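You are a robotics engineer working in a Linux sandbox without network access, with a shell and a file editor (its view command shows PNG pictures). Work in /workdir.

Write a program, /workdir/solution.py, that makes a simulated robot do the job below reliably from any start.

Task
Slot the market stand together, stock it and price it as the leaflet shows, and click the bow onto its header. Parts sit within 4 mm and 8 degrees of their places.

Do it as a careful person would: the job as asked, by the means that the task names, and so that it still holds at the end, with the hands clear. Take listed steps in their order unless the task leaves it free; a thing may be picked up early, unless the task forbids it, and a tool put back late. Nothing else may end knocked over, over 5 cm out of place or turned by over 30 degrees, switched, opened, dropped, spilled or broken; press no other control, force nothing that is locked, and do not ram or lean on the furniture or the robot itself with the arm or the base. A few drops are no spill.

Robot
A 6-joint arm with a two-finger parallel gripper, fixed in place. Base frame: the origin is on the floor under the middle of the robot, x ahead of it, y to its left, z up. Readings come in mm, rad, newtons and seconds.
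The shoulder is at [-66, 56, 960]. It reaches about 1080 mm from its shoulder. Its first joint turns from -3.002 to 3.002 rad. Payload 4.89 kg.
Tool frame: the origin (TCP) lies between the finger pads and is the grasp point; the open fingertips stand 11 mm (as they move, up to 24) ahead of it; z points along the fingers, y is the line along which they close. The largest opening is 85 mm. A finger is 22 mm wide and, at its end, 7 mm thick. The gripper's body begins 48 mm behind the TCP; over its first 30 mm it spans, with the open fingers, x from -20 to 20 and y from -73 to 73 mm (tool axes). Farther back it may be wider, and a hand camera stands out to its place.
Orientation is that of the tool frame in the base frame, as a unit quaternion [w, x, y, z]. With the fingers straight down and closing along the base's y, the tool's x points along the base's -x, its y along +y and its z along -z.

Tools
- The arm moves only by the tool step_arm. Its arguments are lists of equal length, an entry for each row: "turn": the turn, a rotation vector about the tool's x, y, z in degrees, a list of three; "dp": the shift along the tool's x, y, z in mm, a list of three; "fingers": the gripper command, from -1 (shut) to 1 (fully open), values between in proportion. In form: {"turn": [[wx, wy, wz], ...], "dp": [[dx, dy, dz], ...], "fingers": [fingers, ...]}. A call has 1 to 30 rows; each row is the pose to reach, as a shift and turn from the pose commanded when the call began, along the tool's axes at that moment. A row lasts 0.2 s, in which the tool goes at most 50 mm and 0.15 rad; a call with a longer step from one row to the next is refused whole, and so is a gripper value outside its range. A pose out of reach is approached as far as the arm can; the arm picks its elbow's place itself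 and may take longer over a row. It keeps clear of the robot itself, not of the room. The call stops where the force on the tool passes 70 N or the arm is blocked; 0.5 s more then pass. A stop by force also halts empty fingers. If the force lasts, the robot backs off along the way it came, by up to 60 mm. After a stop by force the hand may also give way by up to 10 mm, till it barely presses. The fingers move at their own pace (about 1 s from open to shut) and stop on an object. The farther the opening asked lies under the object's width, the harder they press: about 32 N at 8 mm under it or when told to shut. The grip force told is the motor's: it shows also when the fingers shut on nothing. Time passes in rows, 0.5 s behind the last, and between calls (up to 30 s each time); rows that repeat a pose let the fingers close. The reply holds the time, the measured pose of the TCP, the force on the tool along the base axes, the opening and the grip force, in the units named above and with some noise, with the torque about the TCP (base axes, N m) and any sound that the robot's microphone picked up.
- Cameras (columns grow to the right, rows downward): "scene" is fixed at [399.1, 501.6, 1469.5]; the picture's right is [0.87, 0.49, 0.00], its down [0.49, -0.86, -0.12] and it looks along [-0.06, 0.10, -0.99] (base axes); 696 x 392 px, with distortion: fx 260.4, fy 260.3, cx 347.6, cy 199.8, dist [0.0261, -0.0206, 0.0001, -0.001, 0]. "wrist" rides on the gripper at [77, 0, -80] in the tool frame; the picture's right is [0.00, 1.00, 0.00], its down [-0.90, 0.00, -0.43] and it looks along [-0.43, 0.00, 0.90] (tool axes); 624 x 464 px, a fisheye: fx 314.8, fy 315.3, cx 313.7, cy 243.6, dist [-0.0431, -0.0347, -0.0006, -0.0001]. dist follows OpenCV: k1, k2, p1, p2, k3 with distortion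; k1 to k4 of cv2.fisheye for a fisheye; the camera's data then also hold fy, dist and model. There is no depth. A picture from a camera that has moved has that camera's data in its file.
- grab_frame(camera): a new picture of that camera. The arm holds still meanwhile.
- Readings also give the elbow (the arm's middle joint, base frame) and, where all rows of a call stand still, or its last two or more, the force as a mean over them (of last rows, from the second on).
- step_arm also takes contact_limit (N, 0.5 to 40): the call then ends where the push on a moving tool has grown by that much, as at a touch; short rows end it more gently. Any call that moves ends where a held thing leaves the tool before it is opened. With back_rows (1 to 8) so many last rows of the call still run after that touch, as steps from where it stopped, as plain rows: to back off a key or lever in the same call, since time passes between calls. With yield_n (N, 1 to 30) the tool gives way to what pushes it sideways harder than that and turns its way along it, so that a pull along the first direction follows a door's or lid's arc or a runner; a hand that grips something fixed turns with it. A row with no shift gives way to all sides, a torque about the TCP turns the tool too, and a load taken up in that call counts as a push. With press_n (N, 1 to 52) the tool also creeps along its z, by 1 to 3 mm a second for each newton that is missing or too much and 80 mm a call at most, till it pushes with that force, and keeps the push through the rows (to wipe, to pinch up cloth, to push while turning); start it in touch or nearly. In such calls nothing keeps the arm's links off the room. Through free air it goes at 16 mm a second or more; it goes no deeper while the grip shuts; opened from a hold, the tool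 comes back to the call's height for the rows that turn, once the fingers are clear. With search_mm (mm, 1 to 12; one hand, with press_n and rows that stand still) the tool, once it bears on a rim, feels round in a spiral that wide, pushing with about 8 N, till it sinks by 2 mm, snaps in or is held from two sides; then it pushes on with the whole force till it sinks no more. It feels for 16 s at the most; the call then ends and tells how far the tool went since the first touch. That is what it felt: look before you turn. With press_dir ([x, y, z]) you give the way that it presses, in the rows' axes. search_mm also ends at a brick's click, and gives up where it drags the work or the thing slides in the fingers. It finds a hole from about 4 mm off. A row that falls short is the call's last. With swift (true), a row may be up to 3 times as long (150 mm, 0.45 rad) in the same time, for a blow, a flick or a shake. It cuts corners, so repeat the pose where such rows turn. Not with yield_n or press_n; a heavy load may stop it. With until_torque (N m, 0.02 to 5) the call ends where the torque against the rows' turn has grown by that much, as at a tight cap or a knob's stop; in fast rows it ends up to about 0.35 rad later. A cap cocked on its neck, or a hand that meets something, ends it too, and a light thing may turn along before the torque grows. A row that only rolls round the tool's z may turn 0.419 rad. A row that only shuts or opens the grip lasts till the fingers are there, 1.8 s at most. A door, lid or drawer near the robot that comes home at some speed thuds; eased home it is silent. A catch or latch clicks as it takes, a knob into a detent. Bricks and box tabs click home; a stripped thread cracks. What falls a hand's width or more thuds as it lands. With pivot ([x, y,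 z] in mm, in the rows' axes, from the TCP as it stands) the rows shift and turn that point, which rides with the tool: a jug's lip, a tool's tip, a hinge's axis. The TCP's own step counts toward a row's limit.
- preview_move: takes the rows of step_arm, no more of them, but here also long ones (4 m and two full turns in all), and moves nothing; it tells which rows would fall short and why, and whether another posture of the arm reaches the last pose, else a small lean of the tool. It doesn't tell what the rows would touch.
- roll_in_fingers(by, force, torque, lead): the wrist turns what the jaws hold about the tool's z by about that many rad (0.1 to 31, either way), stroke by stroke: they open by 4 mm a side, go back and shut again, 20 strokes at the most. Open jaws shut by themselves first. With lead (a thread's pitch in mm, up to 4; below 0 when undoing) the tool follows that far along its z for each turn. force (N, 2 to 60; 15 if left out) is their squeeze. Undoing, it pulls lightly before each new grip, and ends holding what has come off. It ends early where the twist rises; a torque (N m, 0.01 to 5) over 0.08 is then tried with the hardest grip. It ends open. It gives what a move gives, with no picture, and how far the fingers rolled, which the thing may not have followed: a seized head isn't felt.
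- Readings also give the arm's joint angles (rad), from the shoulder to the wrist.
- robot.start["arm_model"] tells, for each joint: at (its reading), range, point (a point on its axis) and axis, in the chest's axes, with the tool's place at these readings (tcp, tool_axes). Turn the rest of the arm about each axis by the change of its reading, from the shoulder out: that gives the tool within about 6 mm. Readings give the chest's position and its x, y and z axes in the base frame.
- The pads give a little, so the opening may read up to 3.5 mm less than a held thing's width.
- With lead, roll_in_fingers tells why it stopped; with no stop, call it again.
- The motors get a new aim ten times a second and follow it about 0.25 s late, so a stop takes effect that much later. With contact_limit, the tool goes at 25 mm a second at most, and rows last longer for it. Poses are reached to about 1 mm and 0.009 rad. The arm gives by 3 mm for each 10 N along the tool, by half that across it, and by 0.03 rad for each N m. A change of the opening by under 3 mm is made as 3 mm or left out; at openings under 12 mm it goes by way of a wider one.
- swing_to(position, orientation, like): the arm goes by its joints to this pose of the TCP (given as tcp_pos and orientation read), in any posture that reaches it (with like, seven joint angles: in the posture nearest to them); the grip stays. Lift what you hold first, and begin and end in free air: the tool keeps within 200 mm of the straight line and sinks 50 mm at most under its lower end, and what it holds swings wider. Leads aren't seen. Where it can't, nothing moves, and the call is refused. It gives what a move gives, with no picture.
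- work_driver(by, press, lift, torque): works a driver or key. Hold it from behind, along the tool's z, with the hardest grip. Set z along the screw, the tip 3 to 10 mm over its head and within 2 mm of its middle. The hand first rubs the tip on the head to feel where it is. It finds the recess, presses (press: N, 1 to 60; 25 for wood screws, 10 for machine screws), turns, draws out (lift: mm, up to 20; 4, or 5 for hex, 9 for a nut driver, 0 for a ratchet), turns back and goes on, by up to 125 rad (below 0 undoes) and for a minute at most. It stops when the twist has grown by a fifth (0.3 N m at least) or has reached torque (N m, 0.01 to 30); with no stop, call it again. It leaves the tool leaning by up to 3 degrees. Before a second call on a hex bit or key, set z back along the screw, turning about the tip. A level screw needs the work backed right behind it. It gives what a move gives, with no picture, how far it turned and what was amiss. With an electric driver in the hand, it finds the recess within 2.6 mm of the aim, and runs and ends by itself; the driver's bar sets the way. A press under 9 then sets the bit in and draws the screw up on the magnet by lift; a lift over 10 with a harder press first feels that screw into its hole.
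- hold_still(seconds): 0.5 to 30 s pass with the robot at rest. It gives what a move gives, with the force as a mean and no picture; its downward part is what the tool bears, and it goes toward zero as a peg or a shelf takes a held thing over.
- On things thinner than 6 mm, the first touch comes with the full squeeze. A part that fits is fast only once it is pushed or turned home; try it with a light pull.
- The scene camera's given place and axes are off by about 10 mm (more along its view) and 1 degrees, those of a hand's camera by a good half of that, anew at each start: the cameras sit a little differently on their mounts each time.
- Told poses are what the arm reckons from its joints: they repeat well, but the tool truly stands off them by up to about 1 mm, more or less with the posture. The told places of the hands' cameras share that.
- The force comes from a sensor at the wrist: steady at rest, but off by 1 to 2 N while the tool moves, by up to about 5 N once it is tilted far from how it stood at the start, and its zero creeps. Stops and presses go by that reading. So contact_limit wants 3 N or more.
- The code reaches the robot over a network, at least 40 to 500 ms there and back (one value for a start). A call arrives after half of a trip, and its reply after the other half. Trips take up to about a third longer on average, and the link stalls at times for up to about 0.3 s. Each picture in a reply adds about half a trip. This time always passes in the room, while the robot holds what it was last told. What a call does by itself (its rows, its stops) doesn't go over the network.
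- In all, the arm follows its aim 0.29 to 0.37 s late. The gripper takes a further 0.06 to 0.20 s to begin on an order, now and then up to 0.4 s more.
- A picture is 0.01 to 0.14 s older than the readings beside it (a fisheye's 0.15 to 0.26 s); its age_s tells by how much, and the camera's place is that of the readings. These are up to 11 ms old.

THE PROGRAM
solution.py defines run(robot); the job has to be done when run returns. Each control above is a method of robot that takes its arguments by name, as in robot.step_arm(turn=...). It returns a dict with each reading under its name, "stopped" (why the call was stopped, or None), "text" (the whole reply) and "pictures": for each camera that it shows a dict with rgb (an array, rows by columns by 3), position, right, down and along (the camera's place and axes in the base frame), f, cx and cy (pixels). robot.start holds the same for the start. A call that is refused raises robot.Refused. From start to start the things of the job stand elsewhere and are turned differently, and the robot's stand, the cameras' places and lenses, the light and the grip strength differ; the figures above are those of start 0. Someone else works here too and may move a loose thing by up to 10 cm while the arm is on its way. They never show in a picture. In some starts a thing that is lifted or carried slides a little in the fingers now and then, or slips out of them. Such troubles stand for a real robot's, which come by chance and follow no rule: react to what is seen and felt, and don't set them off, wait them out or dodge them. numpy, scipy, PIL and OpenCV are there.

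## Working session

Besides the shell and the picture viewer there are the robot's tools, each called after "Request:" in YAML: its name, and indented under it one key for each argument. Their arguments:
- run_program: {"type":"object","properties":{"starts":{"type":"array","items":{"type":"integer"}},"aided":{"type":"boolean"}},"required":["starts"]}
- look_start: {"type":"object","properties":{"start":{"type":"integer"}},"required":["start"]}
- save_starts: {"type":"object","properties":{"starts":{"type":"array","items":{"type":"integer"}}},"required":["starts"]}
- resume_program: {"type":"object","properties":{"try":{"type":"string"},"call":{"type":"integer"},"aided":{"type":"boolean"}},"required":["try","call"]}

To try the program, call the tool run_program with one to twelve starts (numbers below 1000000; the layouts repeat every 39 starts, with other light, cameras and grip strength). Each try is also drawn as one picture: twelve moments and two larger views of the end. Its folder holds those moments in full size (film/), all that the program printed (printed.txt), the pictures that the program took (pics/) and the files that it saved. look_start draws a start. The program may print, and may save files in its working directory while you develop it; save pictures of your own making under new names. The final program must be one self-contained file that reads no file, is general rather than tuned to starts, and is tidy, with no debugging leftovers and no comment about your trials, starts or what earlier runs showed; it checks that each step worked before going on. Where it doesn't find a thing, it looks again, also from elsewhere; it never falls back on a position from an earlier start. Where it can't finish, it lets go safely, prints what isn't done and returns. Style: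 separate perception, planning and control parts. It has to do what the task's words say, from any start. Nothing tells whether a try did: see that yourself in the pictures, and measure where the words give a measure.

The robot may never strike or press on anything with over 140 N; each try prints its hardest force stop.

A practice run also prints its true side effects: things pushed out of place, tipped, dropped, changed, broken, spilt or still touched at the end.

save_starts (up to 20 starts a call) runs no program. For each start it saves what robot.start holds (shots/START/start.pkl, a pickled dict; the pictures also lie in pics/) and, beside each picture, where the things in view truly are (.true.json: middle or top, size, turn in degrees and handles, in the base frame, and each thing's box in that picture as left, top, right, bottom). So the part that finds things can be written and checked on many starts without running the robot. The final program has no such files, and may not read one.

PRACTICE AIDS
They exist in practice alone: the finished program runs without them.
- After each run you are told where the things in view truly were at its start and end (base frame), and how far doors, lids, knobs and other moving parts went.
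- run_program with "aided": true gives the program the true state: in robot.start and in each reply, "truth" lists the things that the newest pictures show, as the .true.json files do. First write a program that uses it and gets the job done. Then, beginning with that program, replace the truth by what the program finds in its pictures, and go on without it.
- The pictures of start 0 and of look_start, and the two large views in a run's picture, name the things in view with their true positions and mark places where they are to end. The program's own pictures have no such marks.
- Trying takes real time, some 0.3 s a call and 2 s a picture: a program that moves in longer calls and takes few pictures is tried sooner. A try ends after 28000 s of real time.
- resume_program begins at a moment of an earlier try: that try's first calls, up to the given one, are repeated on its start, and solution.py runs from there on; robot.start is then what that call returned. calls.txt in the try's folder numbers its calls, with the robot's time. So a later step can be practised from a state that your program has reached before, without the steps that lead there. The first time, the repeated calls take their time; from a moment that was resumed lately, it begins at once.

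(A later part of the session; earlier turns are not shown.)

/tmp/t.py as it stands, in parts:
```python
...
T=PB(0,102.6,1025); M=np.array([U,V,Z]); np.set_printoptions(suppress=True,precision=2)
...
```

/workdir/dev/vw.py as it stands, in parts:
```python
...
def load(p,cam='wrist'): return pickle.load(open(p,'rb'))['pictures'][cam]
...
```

Request:
run_program:
  starts: [55,94,133,172,211,250]
  aided: true

```text
start 55: the program ran to its end; ended at 494 s after 386 calls; force stops 0; side effects: none; picture: runs/022_start55/film.png
truly, at the start (base frame, mm): plywood stand base middle [398.0, 661.0, 769.0], turned -45.0 degrees; stepped side middle [522.0, 534.0, 884.0], turned -45.0 degrees; stepped side middle [547.0, 508.0, 884.0], turned -45.0 degrees; pink header board middle [733.0, 564.0, 799.0], turned -45.0 degrees; teal name strip middle [713.0, 543.0, 781.0], turned -45.0 degrees; white stand shelf middle [132.0, 808.0, 783.0], turned -44.0 degrees; pink bath fizzer middle [597.0, 396.0, 790.0], turned -45.0 degrees; blue bath fizzer middle [640.0, 352.0, 790.0], turned -45.0 degrees; yellow bath fizzer middle [553.0, 440.0, 790.0], turned -45.0 degrees; yellow price card middle [550.0, 364.0, 792.0], turned -45.0 degrees; white stand shelf middle [192.0, 869.0, 783.0], turned -44.0 degrees; green votive candle middle [687.0, 399.0, 793.0], turned -45.0 degrees; orange votive candle middle [599.0, 487.0, 793.0], turned -45.0 degrees; purple votive candle middle [643.0, 443.0, 793.0], turned -45.0 degrees; green price card middle [591.0, 324.0, 792.0], turned -45.0 degrees; white stand shelf middle [251.0, 930.0, 783.0], turned -44.0 degrees
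truly, at the end (base frame, mm): plywood stand base middle [398.0, 661.0, 769.0], turned -45.0 degrees; stepped side middle [318.0, 740.0, 883.0], turned -45.0 degrees; stepped side middle [477.0, 582.0, 883.0], turned -45.0 degrees; pink header board middle [471.0, 734.0, 992.0], turned -45.0 degrees; teal name strip middle [324.0, 587.0, 794.0], turned -45.0 degrees; white stand shelf middle [440.0, 703.0, 885.0], turned -45.0 degrees; pink bath fizzer middle [298.0, 672.0, 835.0], turned -46.0 degrees; blue bath fizzer middle [335.0, 635.0, 835.0], turned -45.0 degrees; yellow bath fizzer middle [371.0, 597.0, 835.0], turned -45.0 degrees; yellow price card middle [400.0, 553.0, 836.0], turned -45.0 degrees; white stand shelf middle [396.0, 659.0, 850.0], turned -45.0 degrees; green votive candle middle [340.0, 714.0, 872.0], turned -45.0 degrees; orange votive candle middle [378.0, 677.0, 872.0], turned -45.0 degrees; purple votive candle middle [414.0, 641.0, 872.0], turned -45.0 degrees; green price card middle [446.0, 598.0, 871.0], turned -45.0 degrees; white stand shelf middle [353.0, 616.0, 815.0], turned -45.0 degrees
w 56.0 31.8 ['CONTACT']
shelf1 firm -1.4 p [  0.2  -2.6 864.6] F [ 0.5 -0.5  1.5] M [0.06 0.18 0.02] w 56.0 31.7 ['CONTACT']
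shelf2 w 56.0 56.0 31.6
shelf2 in -1.5 p [ -0.2  59.3 899.5] F [-0.6  0.6  0.2] M [-0.06 -0.1   0.01] w 56.0 31.7 ['CONTACT']
shelf2 firm -1.6 p [ -0.2  59.3 899.4] F [-0.2  0.1  0.9] M [0.01 0.01 0.01] w 56.0 31.7 ['CONTACT']
good00 w 40.0 40.0 31.7
good00 in -1.2 p [-78.7 -63.4 849.2] F [0.1 0.3 0.4] M [-0.05  0.02  0.  ] w 40.0 31.6 ['CONTACT']
good01 w 40.0 40.0 31.2
good01 in -1.3 p [-25.8 -63.1 849.1] F [ 0.2 -0.1  1.3] M [0.04 0.01 0.  ] w 40.0 31.1 ['CONTACT']
good02 w 40.0 40.0 30.5
good02 in -1.0 p [ 26.2 -64.2 849.4] F [0.6 1.  1.2] M [-0.11  0.1   0.01] w 40.0 30.3 ['CONTACT']
good10 w 39.7 39.7 31.7
good10 in -1.7 p [-78.9  -3.7 897.7] F [0.1 0.4 0.3] M [-0.03  0.03  0.01] w 39.7 31.0 ['CONTACT']
good11 w 39.7 39.7 31.5
good11 in -0.7 p [-26.   -2.8 898.7] F [-0.1  0.4  0.7] M [-0.03  0.01  0.01] w 39.7 31.2 ['CONTACT']
good12 w 39.7 39.7 31.0
good12 in -0.1 p [ 26.3  -2.7 899.3] F [-0.3  0.3  0.2] M [ 0.   -0.04  0.01] w 39.7 30.8 ['CONTACT']
good20 w 0.0 0.0 25.8
good20 in -6.6 p [-78.8  59.  931.8] F [-0.6  0.8  0.5] M [-0.13 -0.08  0.01] w 0.0 26.0 
good21 w 40.0 40.0 31.1
good21 in -1.4 p [-26.   58.6 937. ] F [-0.1  0.1  1.5] M [0.01 0.01 0.02] w 40.0 31.4 ['CONTACT']
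good22 w 40.0 40.0 30.7
good22 in -1.0 p [ 26.   58.8 937.4] F [-1.2  0.4  0.9] M [ 0.05 -0.06  0.  ] w 40.0 31.8 ['CONTACT']
card0 w 1.9 1.9 26.1
card0 in 6.3 p [ 78.7 -72.5 878.5] F [-0.1  0.2  0.5] M [-0.03  0.01  0.01] w 1.9 25.9 ['CONTACT']
card1 w 1.9 1.9 25.1
card1 in -1.6 p [ 78.2 -10.9 905.6] F [-0.3  0.   1. ] M [-0.01 -0.04  0.  ] w 1.9 25.2 ['CONTACT']
card2 w 1.9 1.9 24.6
card2 in -1.5 p [ 78.3  51.1 940.7] F [-0.5  0.2  1.3] M [ 0.04 -0.    0.02] w 1.9 25.0 ['CONTACT']
header w 6.1 6.1 30.5
header down 0.4 p [ -55.7  103.5 1023.2] F [-0.8  0.9 -0.1] M [-0.12  0.02  0.05] w 6.1 31.0 ['CONTACT']
header firm 0.1 p [ -54.9  103.4 1022.9] F [-1.   1.  -0.1] M [-0.07  0.06  0.03] w 6.1 30.8 ['CONTACT']
bow w 33.3 33.6 31.6
bow 1.9 p [   3.7  103.5 1070.7] F [-1.  -0.1  0.9] M [ 0.07 -0.11  0.  ] w 33.6 32.4 ['CONTACT']
bow 0.8 p [   3.5  102.8 1069.6] F [-0.   0.3 -0.3] M [-0.04  0.02  0.02] w 33.6 31.6 ['CONTACT']
!! 484.5 heard: snap
bow 0.5 p [   3.3  103.1 1069.3] F [-0.6  0.2 -0.1] M [ 0.02  0.01 -0.01] w 33.6 31.8 ['heard: snap', 'CONTACT']
bow 0.5 p [   3.7  103.4 1069.3] F [-0.7  0.6  3. ] M [ 0.03  0.07 -0.11] w 33.6 31.4 ['CONTACT']

start 94: the program ran to its end; ended at 584 s after 389 calls; force stops 0; side effects: none; picture: runs/022_start94/film.png
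truly, at the start (base frame, mm): plywood stand base middle [398.0, 661.0, 769.0], turned -45.0 degrees; stepped side middle [522.0, 534.0, 884.0], turned -45.0 degrees; stepped side middle [547.0, 508.0, 884.0], turned -45.0 degrees; pink header board middle [733.0, 564.0, 799.0], turned -45.0 degrees; teal name strip middle [713.0, 543.0, 781.0], turned -45.0 degrees; white stand shelf middle [132.0, 808.0, 783.0], turned -44.0 degrees; pink bath fizzer middle [597.0, 396.0, 790.0], turned -45.0 degrees; blue bath fizzer middle [640.0, 352.0, 790.0], turned -45.0 degrees; yellow bath fizzer middle [553.0, 440.0, 790.0], turned -45.0 degrees; yellow price card middle [550.0, 364.0, 792.0], turned -45.0 degrees; white stand shelf middle [192.0, 869.0, 783.0], turned -44.0 degrees; green votive candle middle [687.0, 399.0, 793.0], turned -45.0 degrees; orange votive candle middle [599.0, 487.0, 793.0], turned -45.0 degrees; purple votive candle middle [643.0, 443.0, 793.0], turned -45.0 degrees; green price card middle [591.0, 324.0, 792.0], turned -45.0 degrees; white stand shelf middle [251.0, 930.0, 783.0], turned -44.0 degrees
truly, at the end (base frame, mm): plywood stand base middle [398.0, 661.0, 769.0], turned -45.0 degrees; stepped side middle [319.0, 741.0, 883.0], turned -45.0 degrees; stepped side middle [477.0, 581.0, 883.0], turned -45.0 degrees; pink header board middle [471.0, 735.0, 992.0], turned -46.0 degrees; teal name strip middle [324.0, 588.0, 794.0], turned -45.0 degrees; white stand shelf middle [441.0, 704.0, 885.0], turned -45.0 degrees; pink bath fizzer middle [299.0, 673.0, 835.0], turned -42.0 degrees; blue bath fizzer middle [335.0, 636.0, 835.0], turned -45.0 degrees; yellow bath fizzer middle [372.0, 599.0, 835.0], turned -42.0 degrees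; yellow price card middle [403.0, 555.0, 836.0], turned -45.0 degrees; white stand shelf middle [397.0, 661.0, 850.0], turned -45.0 degrees; green votive candle middle [610.0, 367.0, 793.0], turned -47.0 degrees; orange votive candle middle [379.0, 680.0, 872.0], turned -45.0 degrees; purple votive candle middle [416.0, 643.0, 872.0], turned -45.0 degrees; green price card middle [446.0, 599.0, 871.0], turned -45.0 degrees; white stand shelf middle [353.0, 617.0, 815.0], turned -45.0 degrees
-0.04  0.07  0.02] w 56.0 39.0 ['CONTACT']
shelf1 firm -1.5 p [ -0.4  -2.3 864.5] F [-0.1  0.6  0.9] M [-0.02 -0.04  0.01] w 56.0 39.0 ['CONTACT']
shelf2 w 56.0 56.0 39.6
shelf2 in -1.0 p [ -0.1  58.7 900. ] F [-0.3  0.8  0.6] M [-0.1  -0.04  0.03] w 56.0 38.8 ['CONTACT']
shelf2 firm -1.0 p [ -0.1  58.7 900. ] F [0.  0.7 1.1] M [-0.08 -0.04  0.03] w 56.0 39.0 ['CONTACT']
good00 w 40.0 40.0 39.7
good00 in 0.5 p [-78.  -63.4 850.9] F [-0.   0.1  0.9] M [-0.08 -0.03  0.02] w 39.6 39.6 ['CONTACT']
good01 w 40.0 40.0 39.5
good01 in -0.9 p [-26.8 -64.4 849.5] F [-0.4  0.1  1.1] M [-0.03 -0.08  0.02] w 40.0 39.7 ['CONTACT']
good02 w 39.6 39.6 38.1
good02 in -0.5 p [ 26.5 -64.4 849.9] F [-0.5  0.4  0.8] M [-0.04 -0.06  0.02] w 39.6 38.4 ['CONTACT']
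good10 w 0.0 0.0 32.0
good10 in -5.5 p [-78.8  -3.5 893.9] F [-0.2  0.1  0.2] M [-0.03 -0.03  0.03] w 0.0 32.6 
good11 w 39.6 39.6 39.4
good11 in -0.8 p [-26.4  -2.8 898.6] F [-0.4 -0.   0.5] M [-0.   -0.06  0.02] w 39.6 39.9 ['CONTACT']
good12 w 39.6 39.6 39.9
good12 in -2.2 p [ 26.8  -2.5 897.2] F [-0.1  0.1  0.7] M [-0.05 -0.01  0.04] w 39.6 39.9 ['CONTACT']
good20 w 40.0 40.0 38.0
good20 in -1.2 p [-78.1  59.  937.2] F [-0.1  0.1  0.8] M [-0.04 -0.02  0.02] w 40.0 38.3 ['CONTACT']
good21 w 39.6 39.6 38.4
good21 in -1.6 p [-25.8  59.3 936.8] F [-0.4  0.5  0.7] M [-0.01 -0.02  0.04] w 39.6 37.7 ['CONTACT']
good22 w 40.0 40.0 38.3
good22 in -1.1 p [ 26.4  58.9 937.3] F [-0.3  0.1  0.9] M [ 0.05 -0.06  0.05] w 40.0 38.3 ['CONTACT']
card0 w 2.0 2.0 33.3
card0 in 4.3 p [ 78.1 -72.5 876.5] F [-0.3  0.1 -0.5] M [-0.02 -0.05  0.01] w 2.0 33.1 ['CONTACT']
card1 w 2.0 2.0 33.4
card1 in -1.3 p [ 78.3 -10.5 905.9] F [-0.5  0.2  1.1] M [-0.03 -0.04  0.02] w 2.0 33.1 ['CONTACT']
card2 w 2.0 2.0 33.1
card2 in -2.2 p [ 78.5  51.1 940. ] F [-1.   0.4  1.3] M [-0.04 -0.07  0.03] w 2.0 33.1 ['CONTACT']
header w 6.0 6.0 38.1
header down 0.1 p [ -56.2  103.2 1022.9] F [-1.3  1.3  0.8] M [-0.16 -0.18  0.1 ] w 6.0 38.6 ['CONTACT']
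header firm 0.1 p [ -55.7  103.  1022.9] F [-1.3  0.6  1.2] M [-0.14 -0.23  0.09] w 6.0 38.3 ['CONTACT']
bow w 33.6 33.6 40.3
bow 4.4 p [   2.1  102.2 1073.2] F [-1.6  1.2  0.9] M [-0.16 -0.25  0.13] w 32.8 39.3 ['CONTACT']
bow 4.3 p [   2.3  102.5 1073.1] F [-1.8  0.9  0.9] M [-0.13 -0.22  0.13] w 32.8 39.3 ['CONTACT']
bow 4.2 p [   2.6  101.5 1073. ] F [-1.3  1.1  1.5] M [-0.14 -0.2   0.16] w 32.8 39.7 ['CONTACT']
bow 0.8 p [   2.8  102.1 1069.6] F [-1.7  0.1  0.9] M [-0.16 -0.21  0.32] w 32.8 39.5 ['CONTACT']

start 133: the program crashed; ended at 101 s after 70 calls; force stops 0; side effects: stand apron is still touched; picture: runs/022_start133/film.png
truly, at the start (base frame, mm): plywood stand base middle [398.0, 661.0, 769.0], turned -45.0 degrees; stepped side middle [522.0, 534.0, 884.0], turned -45.0 degrees; stepped side middle [547.0, 508.0, 884.0], turned -45.0 degrees; pink header board middle [733.0, 564.0, 799.0], turned -45.0 degrees; teal name strip middle [713.0, 543.0, 781.0], turned -45.0 degrees; white stand shelf middle [132.0, 808.0, 783.0], turned -44.0 degrees; pink bath fizzer middle [597.0, 396.0, 790.0], turned -45.0 degrees; blue bath fizzer middle [640.0, 352.0, 790.0], turned -45.0 degrees; yellow bath fizzer middle [553.0, 440.0, 790.0], turned -45.0 degrees; yellow price card middle [550.0, 364.0, 792.0], turned -45.0 degrees; white stand shelf middle [192.0, 869.0, 783.0], turned -44.0 degrees; green votive candle middle [687.0, 399.0, 793.0], turned -45.0 degrees; orange votive candle middle [599.0, 487.0, 793.0], turned -45.0 degrees; purple votive candle middle [643.0, 443.0, 793.0], turned -45.0 degrees; green price card middle [591.0, 324.0, 792.0], turned -45.0 degrees; white stand shelf middle [251.0, 930.0, 783.0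], turned -44.0 degrees
truly, at the end (base frame, mm): plywood stand base middle [398.0, 661.0, 769.0], turned -45.0 degrees; stepped side middle [318.0, 740.0, 883.0], turned -45.0 degrees; stepped side middle [472.0, 586.0, 883.0], turned -45.0 degrees; pink header board middle [734.0, 565.0, 799.0], turned -45.0 degrees; teal name strip middle [323.0, 588.0, 802.0], turned -45.0 degrees; white stand shelf middle [132.0, 808.0, 783.0], turned -44.0 degrees; pink bath fizzer middle [598.0, 398.0, 790.0], turned -45.0 degrees; blue bath fizzer middle [642.0, 354.0, 790.0], turned -45.0 degrees; white stand shelf middle [192.0, 869.0, 783.0], turned -44.0 degrees; green votive candle middle [688.0, 400.0, 793.0], turned -45.0 degrees; orange votive candle middle [601.0, 488.0, 793.0], turned -45.0 degrees; purple votive candle middle [645.0, 444.0, 793.0], turned -45.0 degrees; white stand shelf middle [251.0, 930.0, 783.0], turned -44.0 degrees; pink mini lotion middle [691.0, 491.0, 804.0], turned -45.0 degrees; green mini lotion middle [735.0, 447.0, 804.0], turned -45.0 degrees; shelf board middle [192.0, 869.0, 768.0], turned -44.0 degrees
side0 w 5.9 5.9 32.8
side0 in 0.3 p [-111.6   -0.8  855.3] F [-0.1 -0.3  1.8] M [-0.18 -0.07  0.02] w 5.9 33.0 ['CONTACT']
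side0 firm 0.3 p [-111.6   -0.8  855.3] F [-0.1  0.4  0.9] M [ 0.13 -0.02  0.01] w 5.9 33.0 ['CONTACT']
side1 w 5.9 5.9 32.8
side1 in -1.0 p [112.2  -0.6 854. ] F [0.3 0.8 1.4] M [ 0.01 -0.08  0.01] w 5.9 32.8 ['CONTACT']
side1 firm -1.0 p [112.4  -0.6 854. ] F [-0.6  0.   2.2] M [ 0.01 -0.13 -0.01] w 5.9 32.8 ['CONTACT']
strip down! p [ -8.8 -30.1 807.6] F [-0.1 -0.3  1.1] M [ 0.02 -0.02 -0.01] w 13.9 0.1 ['CONTACT']
strip w 5.9 5.9 32.5
strip down 7.1 p [  -8.2 -106.3  827.1] F [-0.  -0.4  2.6] M [0.01 0.06 0.03] w 5.9 32.5 ['CONTACT']
strip down 5.5 p [  -7.8 -105.5  825.5] F [-0.7  0.6  0.3] M [-0.06  0.03  0.01] w 5.9 32.6 ['CONTACT']
strip down 4.2 p [ -10.1 -104.9  824.2] F [0.5 0.2 0.4] M [-0.01  0.01  0.  ] w 5.9 32.2 ['CONTACT']
strip down 5.0 p [  -7.8 -104.4  825. ] F [-0.4 -0.3  0.8] M [ 0.06 -0.08  0.01] w 5.9 32.1 ['CONTACT']
strip down 2.7 p [ -10.4 -104.7  822.7] F [-0.3  0.3  0.3] M [-0.03 -0.08 -0.01] w 5.9 32.3 ['CONTACT']
strip down 4.4 p [  -7.5 -105.6  824.4] F [-1.3  0.1  0.1] M [-0.01  0.01 -0.03] w 5.9 31.8 ['CONTACT']
strip down 5.6 p [ -10.3 -105.3  825.6] F [-0.6  0.   0.7] M [ 0.03 -0.11 -0.04] w 5.9 32.2 ['CONTACT']
Traceback (most recent call last):
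  File "solution.py", line 168, in run
    rest(a); top(a)
    ~~~~^^^
  File "solution.py", line 136, in rest
    q=PB(-9,-105,782+38); over(a,q,R,1030) ; cross(a,q,R,'strip',35,8)
                                             ~~~~~^^^^^^^^^^^^^^^^^^^^
  File "solution.py", line 122, in cross
    else: a.move(a.cp+Z*3); a.move(q+Z*(h+3)+U*probes.pop(0),R)
                                               ~~~~~~~~~~^^^
IndexError: pop from empty list

start 172: the program ran to its end; ended at 503 s after 389 calls; force stops 0; side effects: none; picture: runs/022_start172/film.png
truly, at the start (base frame, mm): plywood stand base middle [398.0, 661.0, 769.0], turned -45.0 degrees; stepped side middle [522.0, 534.0, 884.0], turned -45.0 degrees; stepped side middle [548.0, 508.0, 884.0], turned -45.0 degrees; pink header board middle [733.0, 564.0, 799.0], turned -45.0 degrees; teal name strip middle [713.0, 543.0, 781.0], turned -45.0 degrees; white stand shelf middle [133.0, 808.0, 783.0], turned -44.0 degrees; pink bath fizzer middle [597.0, 396.0, 790.0], turned -45.0 degrees; blue bath fizzer middle [641.0, 352.0, 790.0], turned -45.0 degrees; yellow bath fizzer middle [553.0, 440.0, 790.0], turned -45.0 degrees; yellow price card middle [550.0, 364.0, 792.0], turned -45.0 degrees; white stand shelf middle [192.0, 869.0, 783.0], turned -44.0 degrees; green votive candle middle [687.0, 399.0, 793.0], turned -45.0 degrees; orange votive candle middle [600.0, 486.0, 793.0], turned -45.0 degrees; purple votive candle middle [643.0, 443.0, 793.0], turned -45.0 degrees; green price card middle [591.0, 323.0, 792.0], turned -45.0 degrees; white stand shelf middle [251.0, 930.0, 783.0], turned -44.0 degrees
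truly, at the end (base frame, mm): plywood stand base middle [398.0, 661.0, 769.0], turned -45.0 degrees; stepped side middle [319.0, 739.0, 883.0], turned -45.0 degrees; stepped side middle [477.0, 581.0, 883.0], turned -45.0 degrees; pink header board middle [472.0, 734.0, 992.0], turned -45.0 degrees; teal name strip middle [324.0, 586.0, 794.0], turned -45.0 degrees; white stand shelf middle [440.0, 703.0, 885.0], turned -45.0 degrees; pink bath fizzer middle [298.0, 670.0, 835.0], turned -42.0 degrees; blue bath fizzer middle [334.0, 632.0, 835.0], turned -45.0 degrees; yellow bath fizzer middle [372.0, 597.0, 835.0], turned -42.0 degrees; yellow price card middle [403.0, 554.0, 836.0], turned -45.0 degrees; white stand shelf middle [397.0, 658.0, 850.0], turned -45.0 degrees; green votive candle middle [340.0, 713.0, 872.0], turned -42.0 degrees; orange votive candle middle [378.0, 677.0, 872.0], turned -45.0 degrees; purple votive candle middle [415.0, 640.0, 872.0], turned -45.0 degrees; green price card middle [446.0, 597.0, 871.0], turned -45.0 degrees; white stand shelf middle [353.0, 615.0, 815.0], turned -45.0 degrees
T']
shelf2 w 56.0 56.0 25.0
shelf2 in -1.1 p [  0.   59.5 899.9] F [-0.8  0.9 -0.3] M [-0.08 -0.17  0.02] w 56.0 24.6 ['CONTACT']
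shelf2 firm -2.7 p [  0.   59.5 898.3] F [-0.1  0.4  0.3] M [ 0.03 -0.04  0.01] w 56.0 24.5 ['CONTACT']
good00 w 40.0 40.0 24.9
good00 in 0.2 p [-78.1 -64.2 850.6] F [-0.5  0.5  0.3] M [ 0.03 -0.07  0.  ] w 39.5 25.3 ['CONTACT']
good01 w 40.0 40.0 24.5
good01 in -1.2 p [-26.2 -65.3 849.2] F [-0.4  0.6  0.3] M [-0.04 -0.03  0.02] w 40.0 24.2 ['CONTACT']
good02 w 40.0 40.0 24.3
good02 in 1.6 p [ 26.4 -64.6 852. ] F [-0.6  1.3 -0.5] M [-0.14 -0.06 -0.01] w 39.5 23.8 ['CONTACT']
good10 w 39.5 39.5 24.2
good10 in -0.6 p [-78.6  -3.4 898.8] F [-0.1  0.6  0.1] M [ 0.02 -0.05  0.02] w 39.5 23.5 ['CONTACT']
good11 w 39.5 39.5 24.9
good11 in -0.6 p [-26.2  -2.9 898.8] F [-0.6 -0.1 -0.4] M [ 0.03 -0.1   0.  ] w 39.5 24.8 ['CONTACT']
good12 w 39.5 39.5 23.9
good12 in -2.3 p [ 26.   -3.  897.1] F [-0.2 -0.4 -0.8] M [ 0.06 -0.04 -0.01] w 39.5 24.1 ['CONTACT']
good20 w 40.0 40.0 24.1
good20 in -0.8 p [-78.8  58.3 937.6] F [ 0.6 -0.1  0.3] M [ 0.05  0.08 -0.02] w 40.0 24.5 ['CONTACT']
!! 333.9 stopped in row 4: the held thing left the tool; the commanded pose is now the measured one
good21 w 40.0 24.8 2.5
good21 in 21.6 p [-26.7  58.8 960. ] F [-0.8 -0.4  0.7] M [ 0.13 -0.08  0.01] w 24.8 24.8 ['CONTACT']
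good22 w 40.0 40.0 24.4
good22 in -0.1 p [ 26.   58.4 938.3] F [0.  0.8 0. ] M [-0.07 -0.01  0.  ] w 40.0 24.9 ['CONTACT']
card0 w 2.0 2.0 18.5
card0 in 0.3 p [ 78.8 -72.1 872.5] F [-0.6  0.5  0.5] M [-0.03 -0.03 -0.02] w 2.0 18.8 ['CONTACT']
card1 w 2.0 2.0 19.4
card1 in -1.7 p [ 78.3 -10.4 905.5] F [ 0.1 -0.1  0.8] M [ 0.04  0.05 -0.01] w 2.0 18.9 ['CONTACT']
card2 w 2.0 2.0 18.9
card2 in -1.4 p [ 78.3  51.  940.8] F [-0.6  0.2  0.5] M [0.01 0.04 0.  ] w 2.0 18.8 ['CONTACT']
header w 6.0 6.0 23.7
header down 0.1 p [ -56.1  103.4 1022.9] F [-0.   1.1  0.6] M [-0.13  0.08  0.07] w 6.0 24.1 ['CONTACT']
header firm -0.2 p [ -56.1  103.4 1022.6] F [ 0.   1.  -0.1] M [-0.1   0.21  0.06] w 6.0 23.7 ['CONTACT']
bow w 33.2 33.5 24.9
bow 3.1 p [   2.1  102.2 1071.9] F [0.4 0.8 0.8] M [-0.22  0.05  0.05] w 33.5 24.8 ['CONTACT']
!! 491.2 heard: snap
bow 1.9 p [   2.4  102.  1070.7] F [ 1.3  0.7 -0.6] M [-0.21  0.23  0.07] w 33.5 25.2 ['heard: snap', 'CONTACT']
bow 1.8 p [   2.4  102.4 1070.6] F [ 1.2 -0.9  1.5] M [-0.3   0.3   0.06] w 33.5 25.3 ['CONTACT']
bow 1.4 p [   3.1  102.5 1070.2] F [ 0.2 -0.8  3.1] M [-0.21  0.12  0.03] w 33.5 24.7 ['CONTACT']

start 211: the program crashed; ended at 550 s after 397 calls; force stops 0; side effects: stand fizzer yellow on the floor; stand header is still touched; picture: runs/022_start211/film.png
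truly, at the start (base frame, mm): plywood stand base middle [398.0, 661.0, 769.0], turned -45.0 degrees; stepped side middle [522.0, 534.0, 884.0], turned -45.0 degrees; stepped side middle [548.0, 508.0, 884.0], turned -45.0 degrees; pink header board middle [733.0, 564.0, 799.0], turned -45.0 degrees; teal name strip middle [713.0, 543.0, 781.0], turned -45.0 degrees; white stand shelf middle [133.0, 808.0, 783.0], turned -44.0 degrees; pink bath fizzer middle [597.0, 396.0, 790.0], turned -45.0 degrees; blue bath fizzer middle [641.0, 352.0, 790.0], turned -45.0 degrees; yellow bath fizzer middle [553.0, 440.0, 790.0], turned -45.0 degrees; yellow price card middle [550.0, 364.0, 792.0], turned -45.0 degrees; white stand shelf middle [192.0, 869.0, 783.0], turned -44.0 degrees; green votive candle middle [687.0, 399.0, 793.0], turned -45.0 degrees; orange votive candle middle [600.0, 486.0, 793.0], turned -45.0 degrees; purple votive candle middle [643.0, 443.0, 793.0], turned -45.0 degrees; green price card middle [591.0, 323.0, 792.0], turned -45.0 degrees; white stand shelf middle [251.0, 930.0, 783.0], turned -44.0 degrees
truly, at the end (base frame, mm): plywood stand base middle [403.0, 661.0, 769.0], turned -43.0 degrees; stepped side middle [321.0, 735.0, 884.0], turned -43.0 degrees; stepped side middle [486.0, 584.0, 883.0], turned -43.0 degrees; pink header board middle [470.0, 732.0, 1008.0], turned -45.0 degrees; teal name strip middle [332.0, 585.0, 795.0], turned -43.0 degrees; white stand shelf middle [455.0, 697.0, 898.0], turned -43.0 degrees; pink bath fizzer middle [302.0, 666.0, 835.0], turned -59.0 degrees; blue bath fizzer middle [340.0, 631.0, 835.0], turned -54.0 degrees; yellow price card middle [422.0, 571.0, 824.0], turned -45.0 degrees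; white stand shelf middle [402.0, 658.0, 851.0], turned -43.0 degrees; green votive candle middle [350.0, 712.0, 874.0], turned -53.0 degrees; orange votive candle middle [395.0, 685.0, 878.0], turned -49.0 degrees; purple votive candle middle [420.0, 640.0, 873.0], turned -32.0 degrees; green price card middle [466.0, 613.0, 859.0], turned -44.0 degrees; white stand shelf middle [359.0, 614.0, 816.0], turned -43.0 degrees; blue mini lotion middle [256.0, 895.0, 788.0], turned -28.0 degrees
TACT']
good20 w 40.0 40.0 38.0
good20 in 20.6 p [-78.6  58.8 959. ] F [-0.1  0.1  0.7] M [ 0.05 -0.01  0.  ] w 40.0 37.7 ['CONTACT']
good21 w 40.0 40.0 36.6
good21 in 19.8 p [-25.5  58.5 958.2] F [-0.   0.3  0.2] M [0.03 0.   0.02] w 40.0 36.0 ['CONTACT']
good22 w 40.0 40.0 36.7
good22 in 20.3 p [ 26.2  58.8 958.7] F [-0.1  0.5  0.9] M [ 0.02 -0.02  0.02] w 40.0 37.0 ['CONTACT']
card0 w 2.0 2.0 31.4
card0 in 8.2 p [ 78.1 -72.4 880.4] F [-0.2 -0.4  0.1] M [ 0.04 -0.05  0.01] w 2.0 31.3 ['CONTACT']
card1 w 2.0 2.0 31.8
card1 in 8.8 p [ 78.7 -11.  916. ] F [-0.4 -0.   0.5] M [-0.01 -0.06  0.  ] w 2.0 31.6 ['CONTACT']
card2 w 2.0 2.0 32.3
card2 in 19.3 p [ 78.7  50.6 961.5] F [-0.1 -0.1  1.6] M [-0.01 -0.06 -0.01] w 2.0 31.7 ['CONTACT']
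header w 6.0 6.0 36.6
header down 25.6 p [ -56.4  102.7 1048.4] F [-0.5  0.4 -1. ] M [-0.01  0.1  -0.02] w 6.0 36.6 ['CONTACT']
 wig 21.6 p [ -56.1  102.5 1044.4] F [-0.6  1.2  1.3] M [-0.   -0.42 -0.09] w 6.0 36.8 
header down 7.4 p [ -56.6  102.8 1030.2] F [-0.7  0.  -0.7] M [ 0.    0.01 -0.02] w 6.0 36.0 ['CONTACT']
header down 9.7 p [ -54.6  103.  1032.5] F [-0.9  0.2 -2.3] M [-0.01  0.01 -0.04] w 6.0 36.1 ['CONTACT']
header down 8.5 p [ -56.6  102.7 1031.3] F [-0.6  1.1 -2.2] M [ 0.01  0.02 -0.05] w 6.0 35.9 ['CONTACT']
header down 7.6 p [ -54.5  103.2 1030.4] F [-1.3  1.7 -0.8] M [ 0.07  0.04 -0.06] w 6.0 36.2 ['CONTACT']
header down 7.6 p [ -57.8  102.5 1030.4] F [-0.7  0.1 -1.3] M [ 0.01 -0.04 -0.05] w 6.0 36.0 ['CONTACT']
header down 7.6 p [ -52.5  102.7 1030.4] F [-0.5  1.3 -1.2] M [-0.02  0.08 -0.06] w 6.0 36.7 ['CONTACT']
header down 6.7 p [ -59.7  102.7 1029.5] F [-0.6  0.6 -1.5] M [-0.01 -0.01 -0.04] w 6.0 36.1 ['CONTACT']
Traceback (most recent call last):
  File "solution.py", line 168, in run
    rest(a); top(a)
             ~~~^^^
  File "solution.py", line 156, in top
    q=PB(-60,102.6,1011.5)-R[:,2]*12; a.move(a.cp-V*60+Z*50); over(a,q-V*20,R,1120-20); cross(a,q,R,'header',41,12,40)
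                                                                                        ~~~~~^^^^^^^^^^^^^^^^^^^^^^^^^
  File "solution.py", line 122, in cross
    else: a.move(a.cp+Z*3); a.move(q+Z*(h+3)+U*probes.pop(0),R)
                                               ~~~~~~~~~~^^^
IndexError: pop from empty list

start 250: the program crashed; ended at 103 s after 70 calls; force stops 0; side effects: stand apron is still touched; picture: runs/022_start250/film.png
truly, at the start (base frame, mm): plywood stand base middle [398.0, 661.0, 769.0], turned -45.0 degrees; stepped side middle [522.0, 534.0, 884.0], turned -45.0 degrees; stepped side middle [547.0, 508.0, 884.0], turned -45.0 degrees; pink header board middle [733.0, 564.0, 799.0], turned -45.0 degrees; teal name strip middle [713.0, 543.0, 781.0], turned -45.0 degrees; white stand shelf middle [132.0, 808.0, 783.0], turned -44.0 degrees; pink bath fizzer middle [597.0, 396.0, 790.0], turned -45.0 degrees; blue bath fizzer middle [640.0, 352.0, 790.0], turned -45.0 degrees; yellow bath fizzer middle [553.0, 440.0, 790.0], turned -45.0 degrees; yellow price card middle [550.0, 364.0, 792.0], turned -45.0 degrees; white stand shelf middle [192.0, 869.0, 783.0], turned -44.0 degrees; green votive candle middle [687.0, 399.0, 793.0], turned -45.0 degrees; orange votive candle middle [599.0, 487.0, 793.0], turned -45.0 degrees; purple votive candle middle [643.0, 443.0, 793.0], turned -45.0 degrees; green price card middle [591.0, 324.0, 792.0], turned -45.0 degrees; white stand shelf middle [251.0, 930.0, 783.0], turned -44.0 degrees
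truly, at the end (base frame, mm): plywood stand base middle [398.0, 661.0, 769.0], turned -45.0 degrees; stepped side middle [310.0, 748.0, 883.0], turned -45.0 degrees; stepped side middle [468.0, 589.0, 883.0], turned -45.0 degrees; pink header board middle [734.0, 565.0, 799.0], turned -45.0 degrees; teal name strip middle [322.0, 588.0, 798.0], turned -45.0 degrees; white stand shelf middle [132.0, 808.0, 783.0], turned -44.0 degrees; pink bath fizzer middle [597.0, 397.0, 790.0], turned -45.0 degrees; blue bath fizzer middle [641.0, 353.0, 790.0], turned -45.0 degrees; yellow bath fizzer middle [554.0, 441.0, 790.0], turned -45.0 degrees; yellow price card middle [551.0, 365.0, 792.0], turned -45.0 degrees; white stand shelf middle [192.0, 869.0, 783.0], turned -44.0 degrees; green votive candle middle [688.0, 400.0, 793.0], turned -45.0 degrees; orange votive candle middle [600.0, 488.0, 793.0], turned -45.0 degrees; purple votive candle middle [644.0, 444.0, 793.0], turned -45.0 degrees; green price card middle [591.0, 325.0, 792.0], turned -45.0 degrees; white stand shelf middle [251.0, 930.0, 783.0], turned -44.0 degrees
side0 w 6.0 6.0 43.0
side0 in -0.4 p [-111.9   -1.1  854.6] F [-0.8  1.1  0.3] M [0.08 0.01 0.06] w 6.0 42.6 ['CONTACT']
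side0 firm -0.5 p [-112.    -1.   854.5] F [-0.7  0.   0.5] M [ 0.05 -0.08  0.03] w 6.0 42.6 ['CONTACT']
side1 w 6.0 6.0 43.2
side1 in 0.2 p [111.8  -0.4 855.2] F [-0.5 -0.4  1.2] M [ 0.02 -0.06  0.03] w 6.0 43.0 ['CONTACT']
side1 firm 0.1 p [111.7  -0.3 855.1] F [-0.7  1.   0.5] M [ 0.07 -0.11  0.01] w 6.0 43.0 ['CONTACT']
strip w 6.0 6.0 41.8
strip down 3.2 p [  -9.5 -104.7  823.2] F [-0.5  0.1  0.5] M [-0.01 -0.09  0.03] w 6.0 42.9 ['CONTACT']
strip down 4.1 p [  -7.9 -105.1  824.1] F [-0.8  0.2  0.9] M [-0.01 -0.1   0.01] w 6.0 42.7 ['CONTACT']
strip down 3.4 p [  -9.5 -104.9  823.4] F [-0.6  0.6  0.2] M [-0.09 -0.08  0.01] w 6.0 42.2 ['CONTACT']
strip down 2.2 p [  -8.  -104.9  822.2] F [-2.   0.7  0.7] M [-0.06 -0.14  0.02] w 6.0 42.2 ['CONTACT']
strip down 2.4 p [  -9.8 -105.4  822.4] F [ 0.6 -0.   1.6] M [0.03 0.01 0.02] w 6.0 41.9 ['CONTACT']
strip down 2.8 p [  -7.8 -104.5  822.8] F [-1.6  0.6  0.3] M [-0.08 -0.01  0.  ] w 6.0 42.0 ['CONTACT']
strip down 2.8 p [ -10.2 -105.5  822.8] F [-0.2  0.8  0.9] M [-0.07 -0.11  0.01] w 6.0 42.3 ['CONTACT']
Traceback (most recent call last):
  File "solution.py", line 168, in run
    rest(a); top(a)
    ~~~~^^^
  File "solution.py", line 136, in rest
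    q=PB(-9,-105,782+38); over(a,q,R,1030) ; cross(a,q,R,'strip',35,8)
                                             ~~~~~^^^^^^^^^^^^^^^^^^^^
  File "solution.py", line 122, in cross
    else: a.move(a.cp+Z*3); a.move(q+Z*(h+3)+U*probes.pop(0),R)
                                               ~~~~~~~~~~^^^
IndexError: pop from empty list
```

```bash
cd /workdir && cat > dev/track.py <<'E'
import sys,pickle,glob,os,numpy as np
U=np.array([1,-1,0])/2**.5; V=np.array([1,1,0])/2**.5; Z=np.array([0,0,1.]); T=np.array([U,V,Z])
np.set_printoptions(suppress=True,precision=1)
order=['side0','side1','strip','shelf0','shelf1','shelf2']+['good%d%d'%(k,j) for k in range(3) for j in range(3)]+['card0','card1','card2','header','bow']
names=['stepped side']*2+['teal']+['white stand shelf']*3+['pink bath','blue bath','yellow bath','green vot','orange vot','purple vot','blue mini','pink mini','green mini','yellow price','green price','blue price','header','bow']
for d in sys.argv[1:]:
    print('==',d)
    for o,n in zip(order,names):
        out=[]
        for st in ('pre','held','above','after'):
            f='%s/%s_%s.pkl'%(d,o,st)
            if not os.path.exists(f): continue
            r=pickle.load(open(f,'rb')); p,R,w=r['pose']
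            c=[t for t in r['truth'] if n in t['name']]
            if not c: out.append(st+' -'); continue
            t=min(c,key=lambda t:np.linalg.norm(np.array(t['centre'])-p))
            out.append('%s %s y%d t%d'%(st,T@(np.array(t['centre'])-p),t['yaw'],t['tilt']))
        if out: print(o,' | '.join(out))
E
python dev/track.py runs/022_start133 runs/022_start250 runs/022_start211; grep -h '!!' runs/022_start*/printed.txt
```

```text
== runs/022_start133
side0 pre [  0.5   1.1 -31.2] y-45 t0 | held [-0.6  0.4 27.9] y-45 t0 | above [-0.3 -0.1 27.4] y-45 t0 | after [  -0.5   -0.5 -121.8] y-45 t0
side1 pre [  0.2  -0.9 -31.4] y-45 t0 | held [-0.4  0.5 28.4] y-45 t0 | above [-0.3  0.  28.8] y-45 t0 | after [  -0.3    0.3 -121.2] y-45 t0
strip pre [ 10.6   1.3 -95.3] y-45 t0 | held [  9.   3. -27.] y-45 t6 | above [  9.8   0.4 -27.2] y-45 t0
== runs/022_start250
side0 pre [  0.3   1.3 -32. ] y-45 t0 | held [ 0.5  1.3 28.1] y-45 t0 | above [ 0.   0.4 27.3] y-45 t0 | after [   0.5   -0.2 -121.8] y-45 t0
side1 pre [ -0.5  -0.8 -32.7] y-45 t0 | held [-0.1  0.1 27.6] y-45 t0 | above [ 0.6 -0.1 26.5] y-45 t0 | after [  -0.    -0.1 -122.2] y-45 t0
strip pre [  9.4   1.9 -95.9] y-45 t0 | held [  9.3   3.  -25.3] y-45 t6 | above [  8.6   0.6 -27.9] y-45 t1
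== runs/022_start211
side0 pre [ -0.1   0.6 -32.1] y-45 t0 | held [ 0.4  1.4 27.5] y-45 t0 | above [ 0.1  1.7 28. ] y-45 t0 | after [  -0.1    0.5 -128.5] y-45 t0
side1 pre [  1.3   0.6 -31.8] y-45 t0 | held [ 0.4  1.  27.9] y-45 t0 | above [ 0.8  1.1 28. ] y-45 t0 | after [   0.5    0.9 -121.8] y-45 t0
strip pre [  9.    2.8 -95.2] y-45 t0 | held [ 10.5   2.6 -27.1] y-45 t6 | above [  9.4  -0.2 -26.6] y-45 t1 | after [ 10.3   0.  -80.3] y-45 t0
shelf0 pre [ -0.3   0.6 -68.5] y-44 t0 | held [  0.   -0.7 -18.4] y-44 t3 | above [  0.3  -0.6 -19.2] y-45 t3 | after [ -0.4   0.2 -98.7] y-45 t0
shelf1 pre [  0.4  -0.4 -63.4] y-44 t0 | held [ -0.6   0.1 -13.4] y-44 t0 | above [ -0.1  -0.4 -13.7] y-45 t0 | after [ -0.8  -0.7 -93.2] y-45 t0
shelf2 pre [  0.1  -0.4 -64.5] y-44 t0 | held [  0.1  -0.4 -14.7] y-44 t0 | above [ -0.6  -0.1 -14.3] y-45 t0 | after [ -1.3  -1.2 -94.8] y-45 t0
good00 pre [  1.2   0.8 -84.4] y-45 t0 | held [  0.2  -0.8 -14.1] y-45 t0 | above [  0.3  -0.8 -13.6] y-45 t0 | after [  0.8   1.2 -83.7] y-45 t0
good01 pre [  1.2   0.4 -83.1] y-45 t0 | held [ -0.1  -1.2 -12.6] y-45 t0 | above [  0.5  -0.4 -13.3] y-45 t0 | after [  0.2  -0.2 -82.9] y-45 t0
good02 pre [  0.8   0.5 -85.3] y-45 t0 | held [ -0.1  -0.3 -14.8] y-45 t0 | above [ 586.1 -513.9 -846.1] y118 t90 | after [ 866.6 -597.9 -894.6] y-62 t90
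good10 pre [  1.1  -0.6 -94.9] y-45 t0 | held [  0.7  -0.7 -25.4] y-45 t0 | above [  0.8  -1.3 -25.9] y-43 t0 | after [  23.5    8.8 -102.5] y-68 t67
good11 pre [  1.    2.  -96.7] y-45 t0 | held [ -0.8   0.1 -25.5] y-45 t0 | above [  0.1   0.2 -25.3] y-44 t1 | after [  0.8   6.8 -95.9] y-44 t15
good12 pre [  1.1   1.3 -95.4] y-45 t0 | held [ -0.6  -0.2 -26.3] y-45 t0 | above [  0.4  -0.8 -26.2] y-44 t1 | after [  -4.2   11.7 -101.3] y-38 t17
good20 pre - | held - | above - | after -
good21 pre - | held - | above - | after -
good22 pre - | held - | above - | after -
card0 pre [   1.5    1.9 -104.1] y-45 t4 | held [  0.7  -0.6 -34.5] y-45 t0 | above [  0.5  -0.5 -34.1] y-45 t0 | after [   0.6   26.6 -127.6] y-45 t90
card1 pre [  -0.2    0.1 -104.2] y-45 t4 | held [  0.8  -0.7 -35.1] y-45 t0 | above [  1.4  -0.3 -34.7] y-45 t0 | after [   1.2   26.5 -128.3] y-45 t90
card2 pre - | held - | above - | after -
header pre [ 57.7   0.4 -80.9] y-45 t0 | held [ 58.1  -0.4 -30.8] y-45 t0 | above [ 58.3  -0.5 -30.9] y-45 t0
!! 333.9 stopped in row 4: the held thing left the tool; the commanded pose is now the measured one
!! 491.2 heard: snap
!! 256.6 heard: thud
!! 256.6 stopped in row 4: the held thing left the tool; the commanded pose is now the measured one
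!! 258.3 heard: thud
!! 484.5 heard: snap
```

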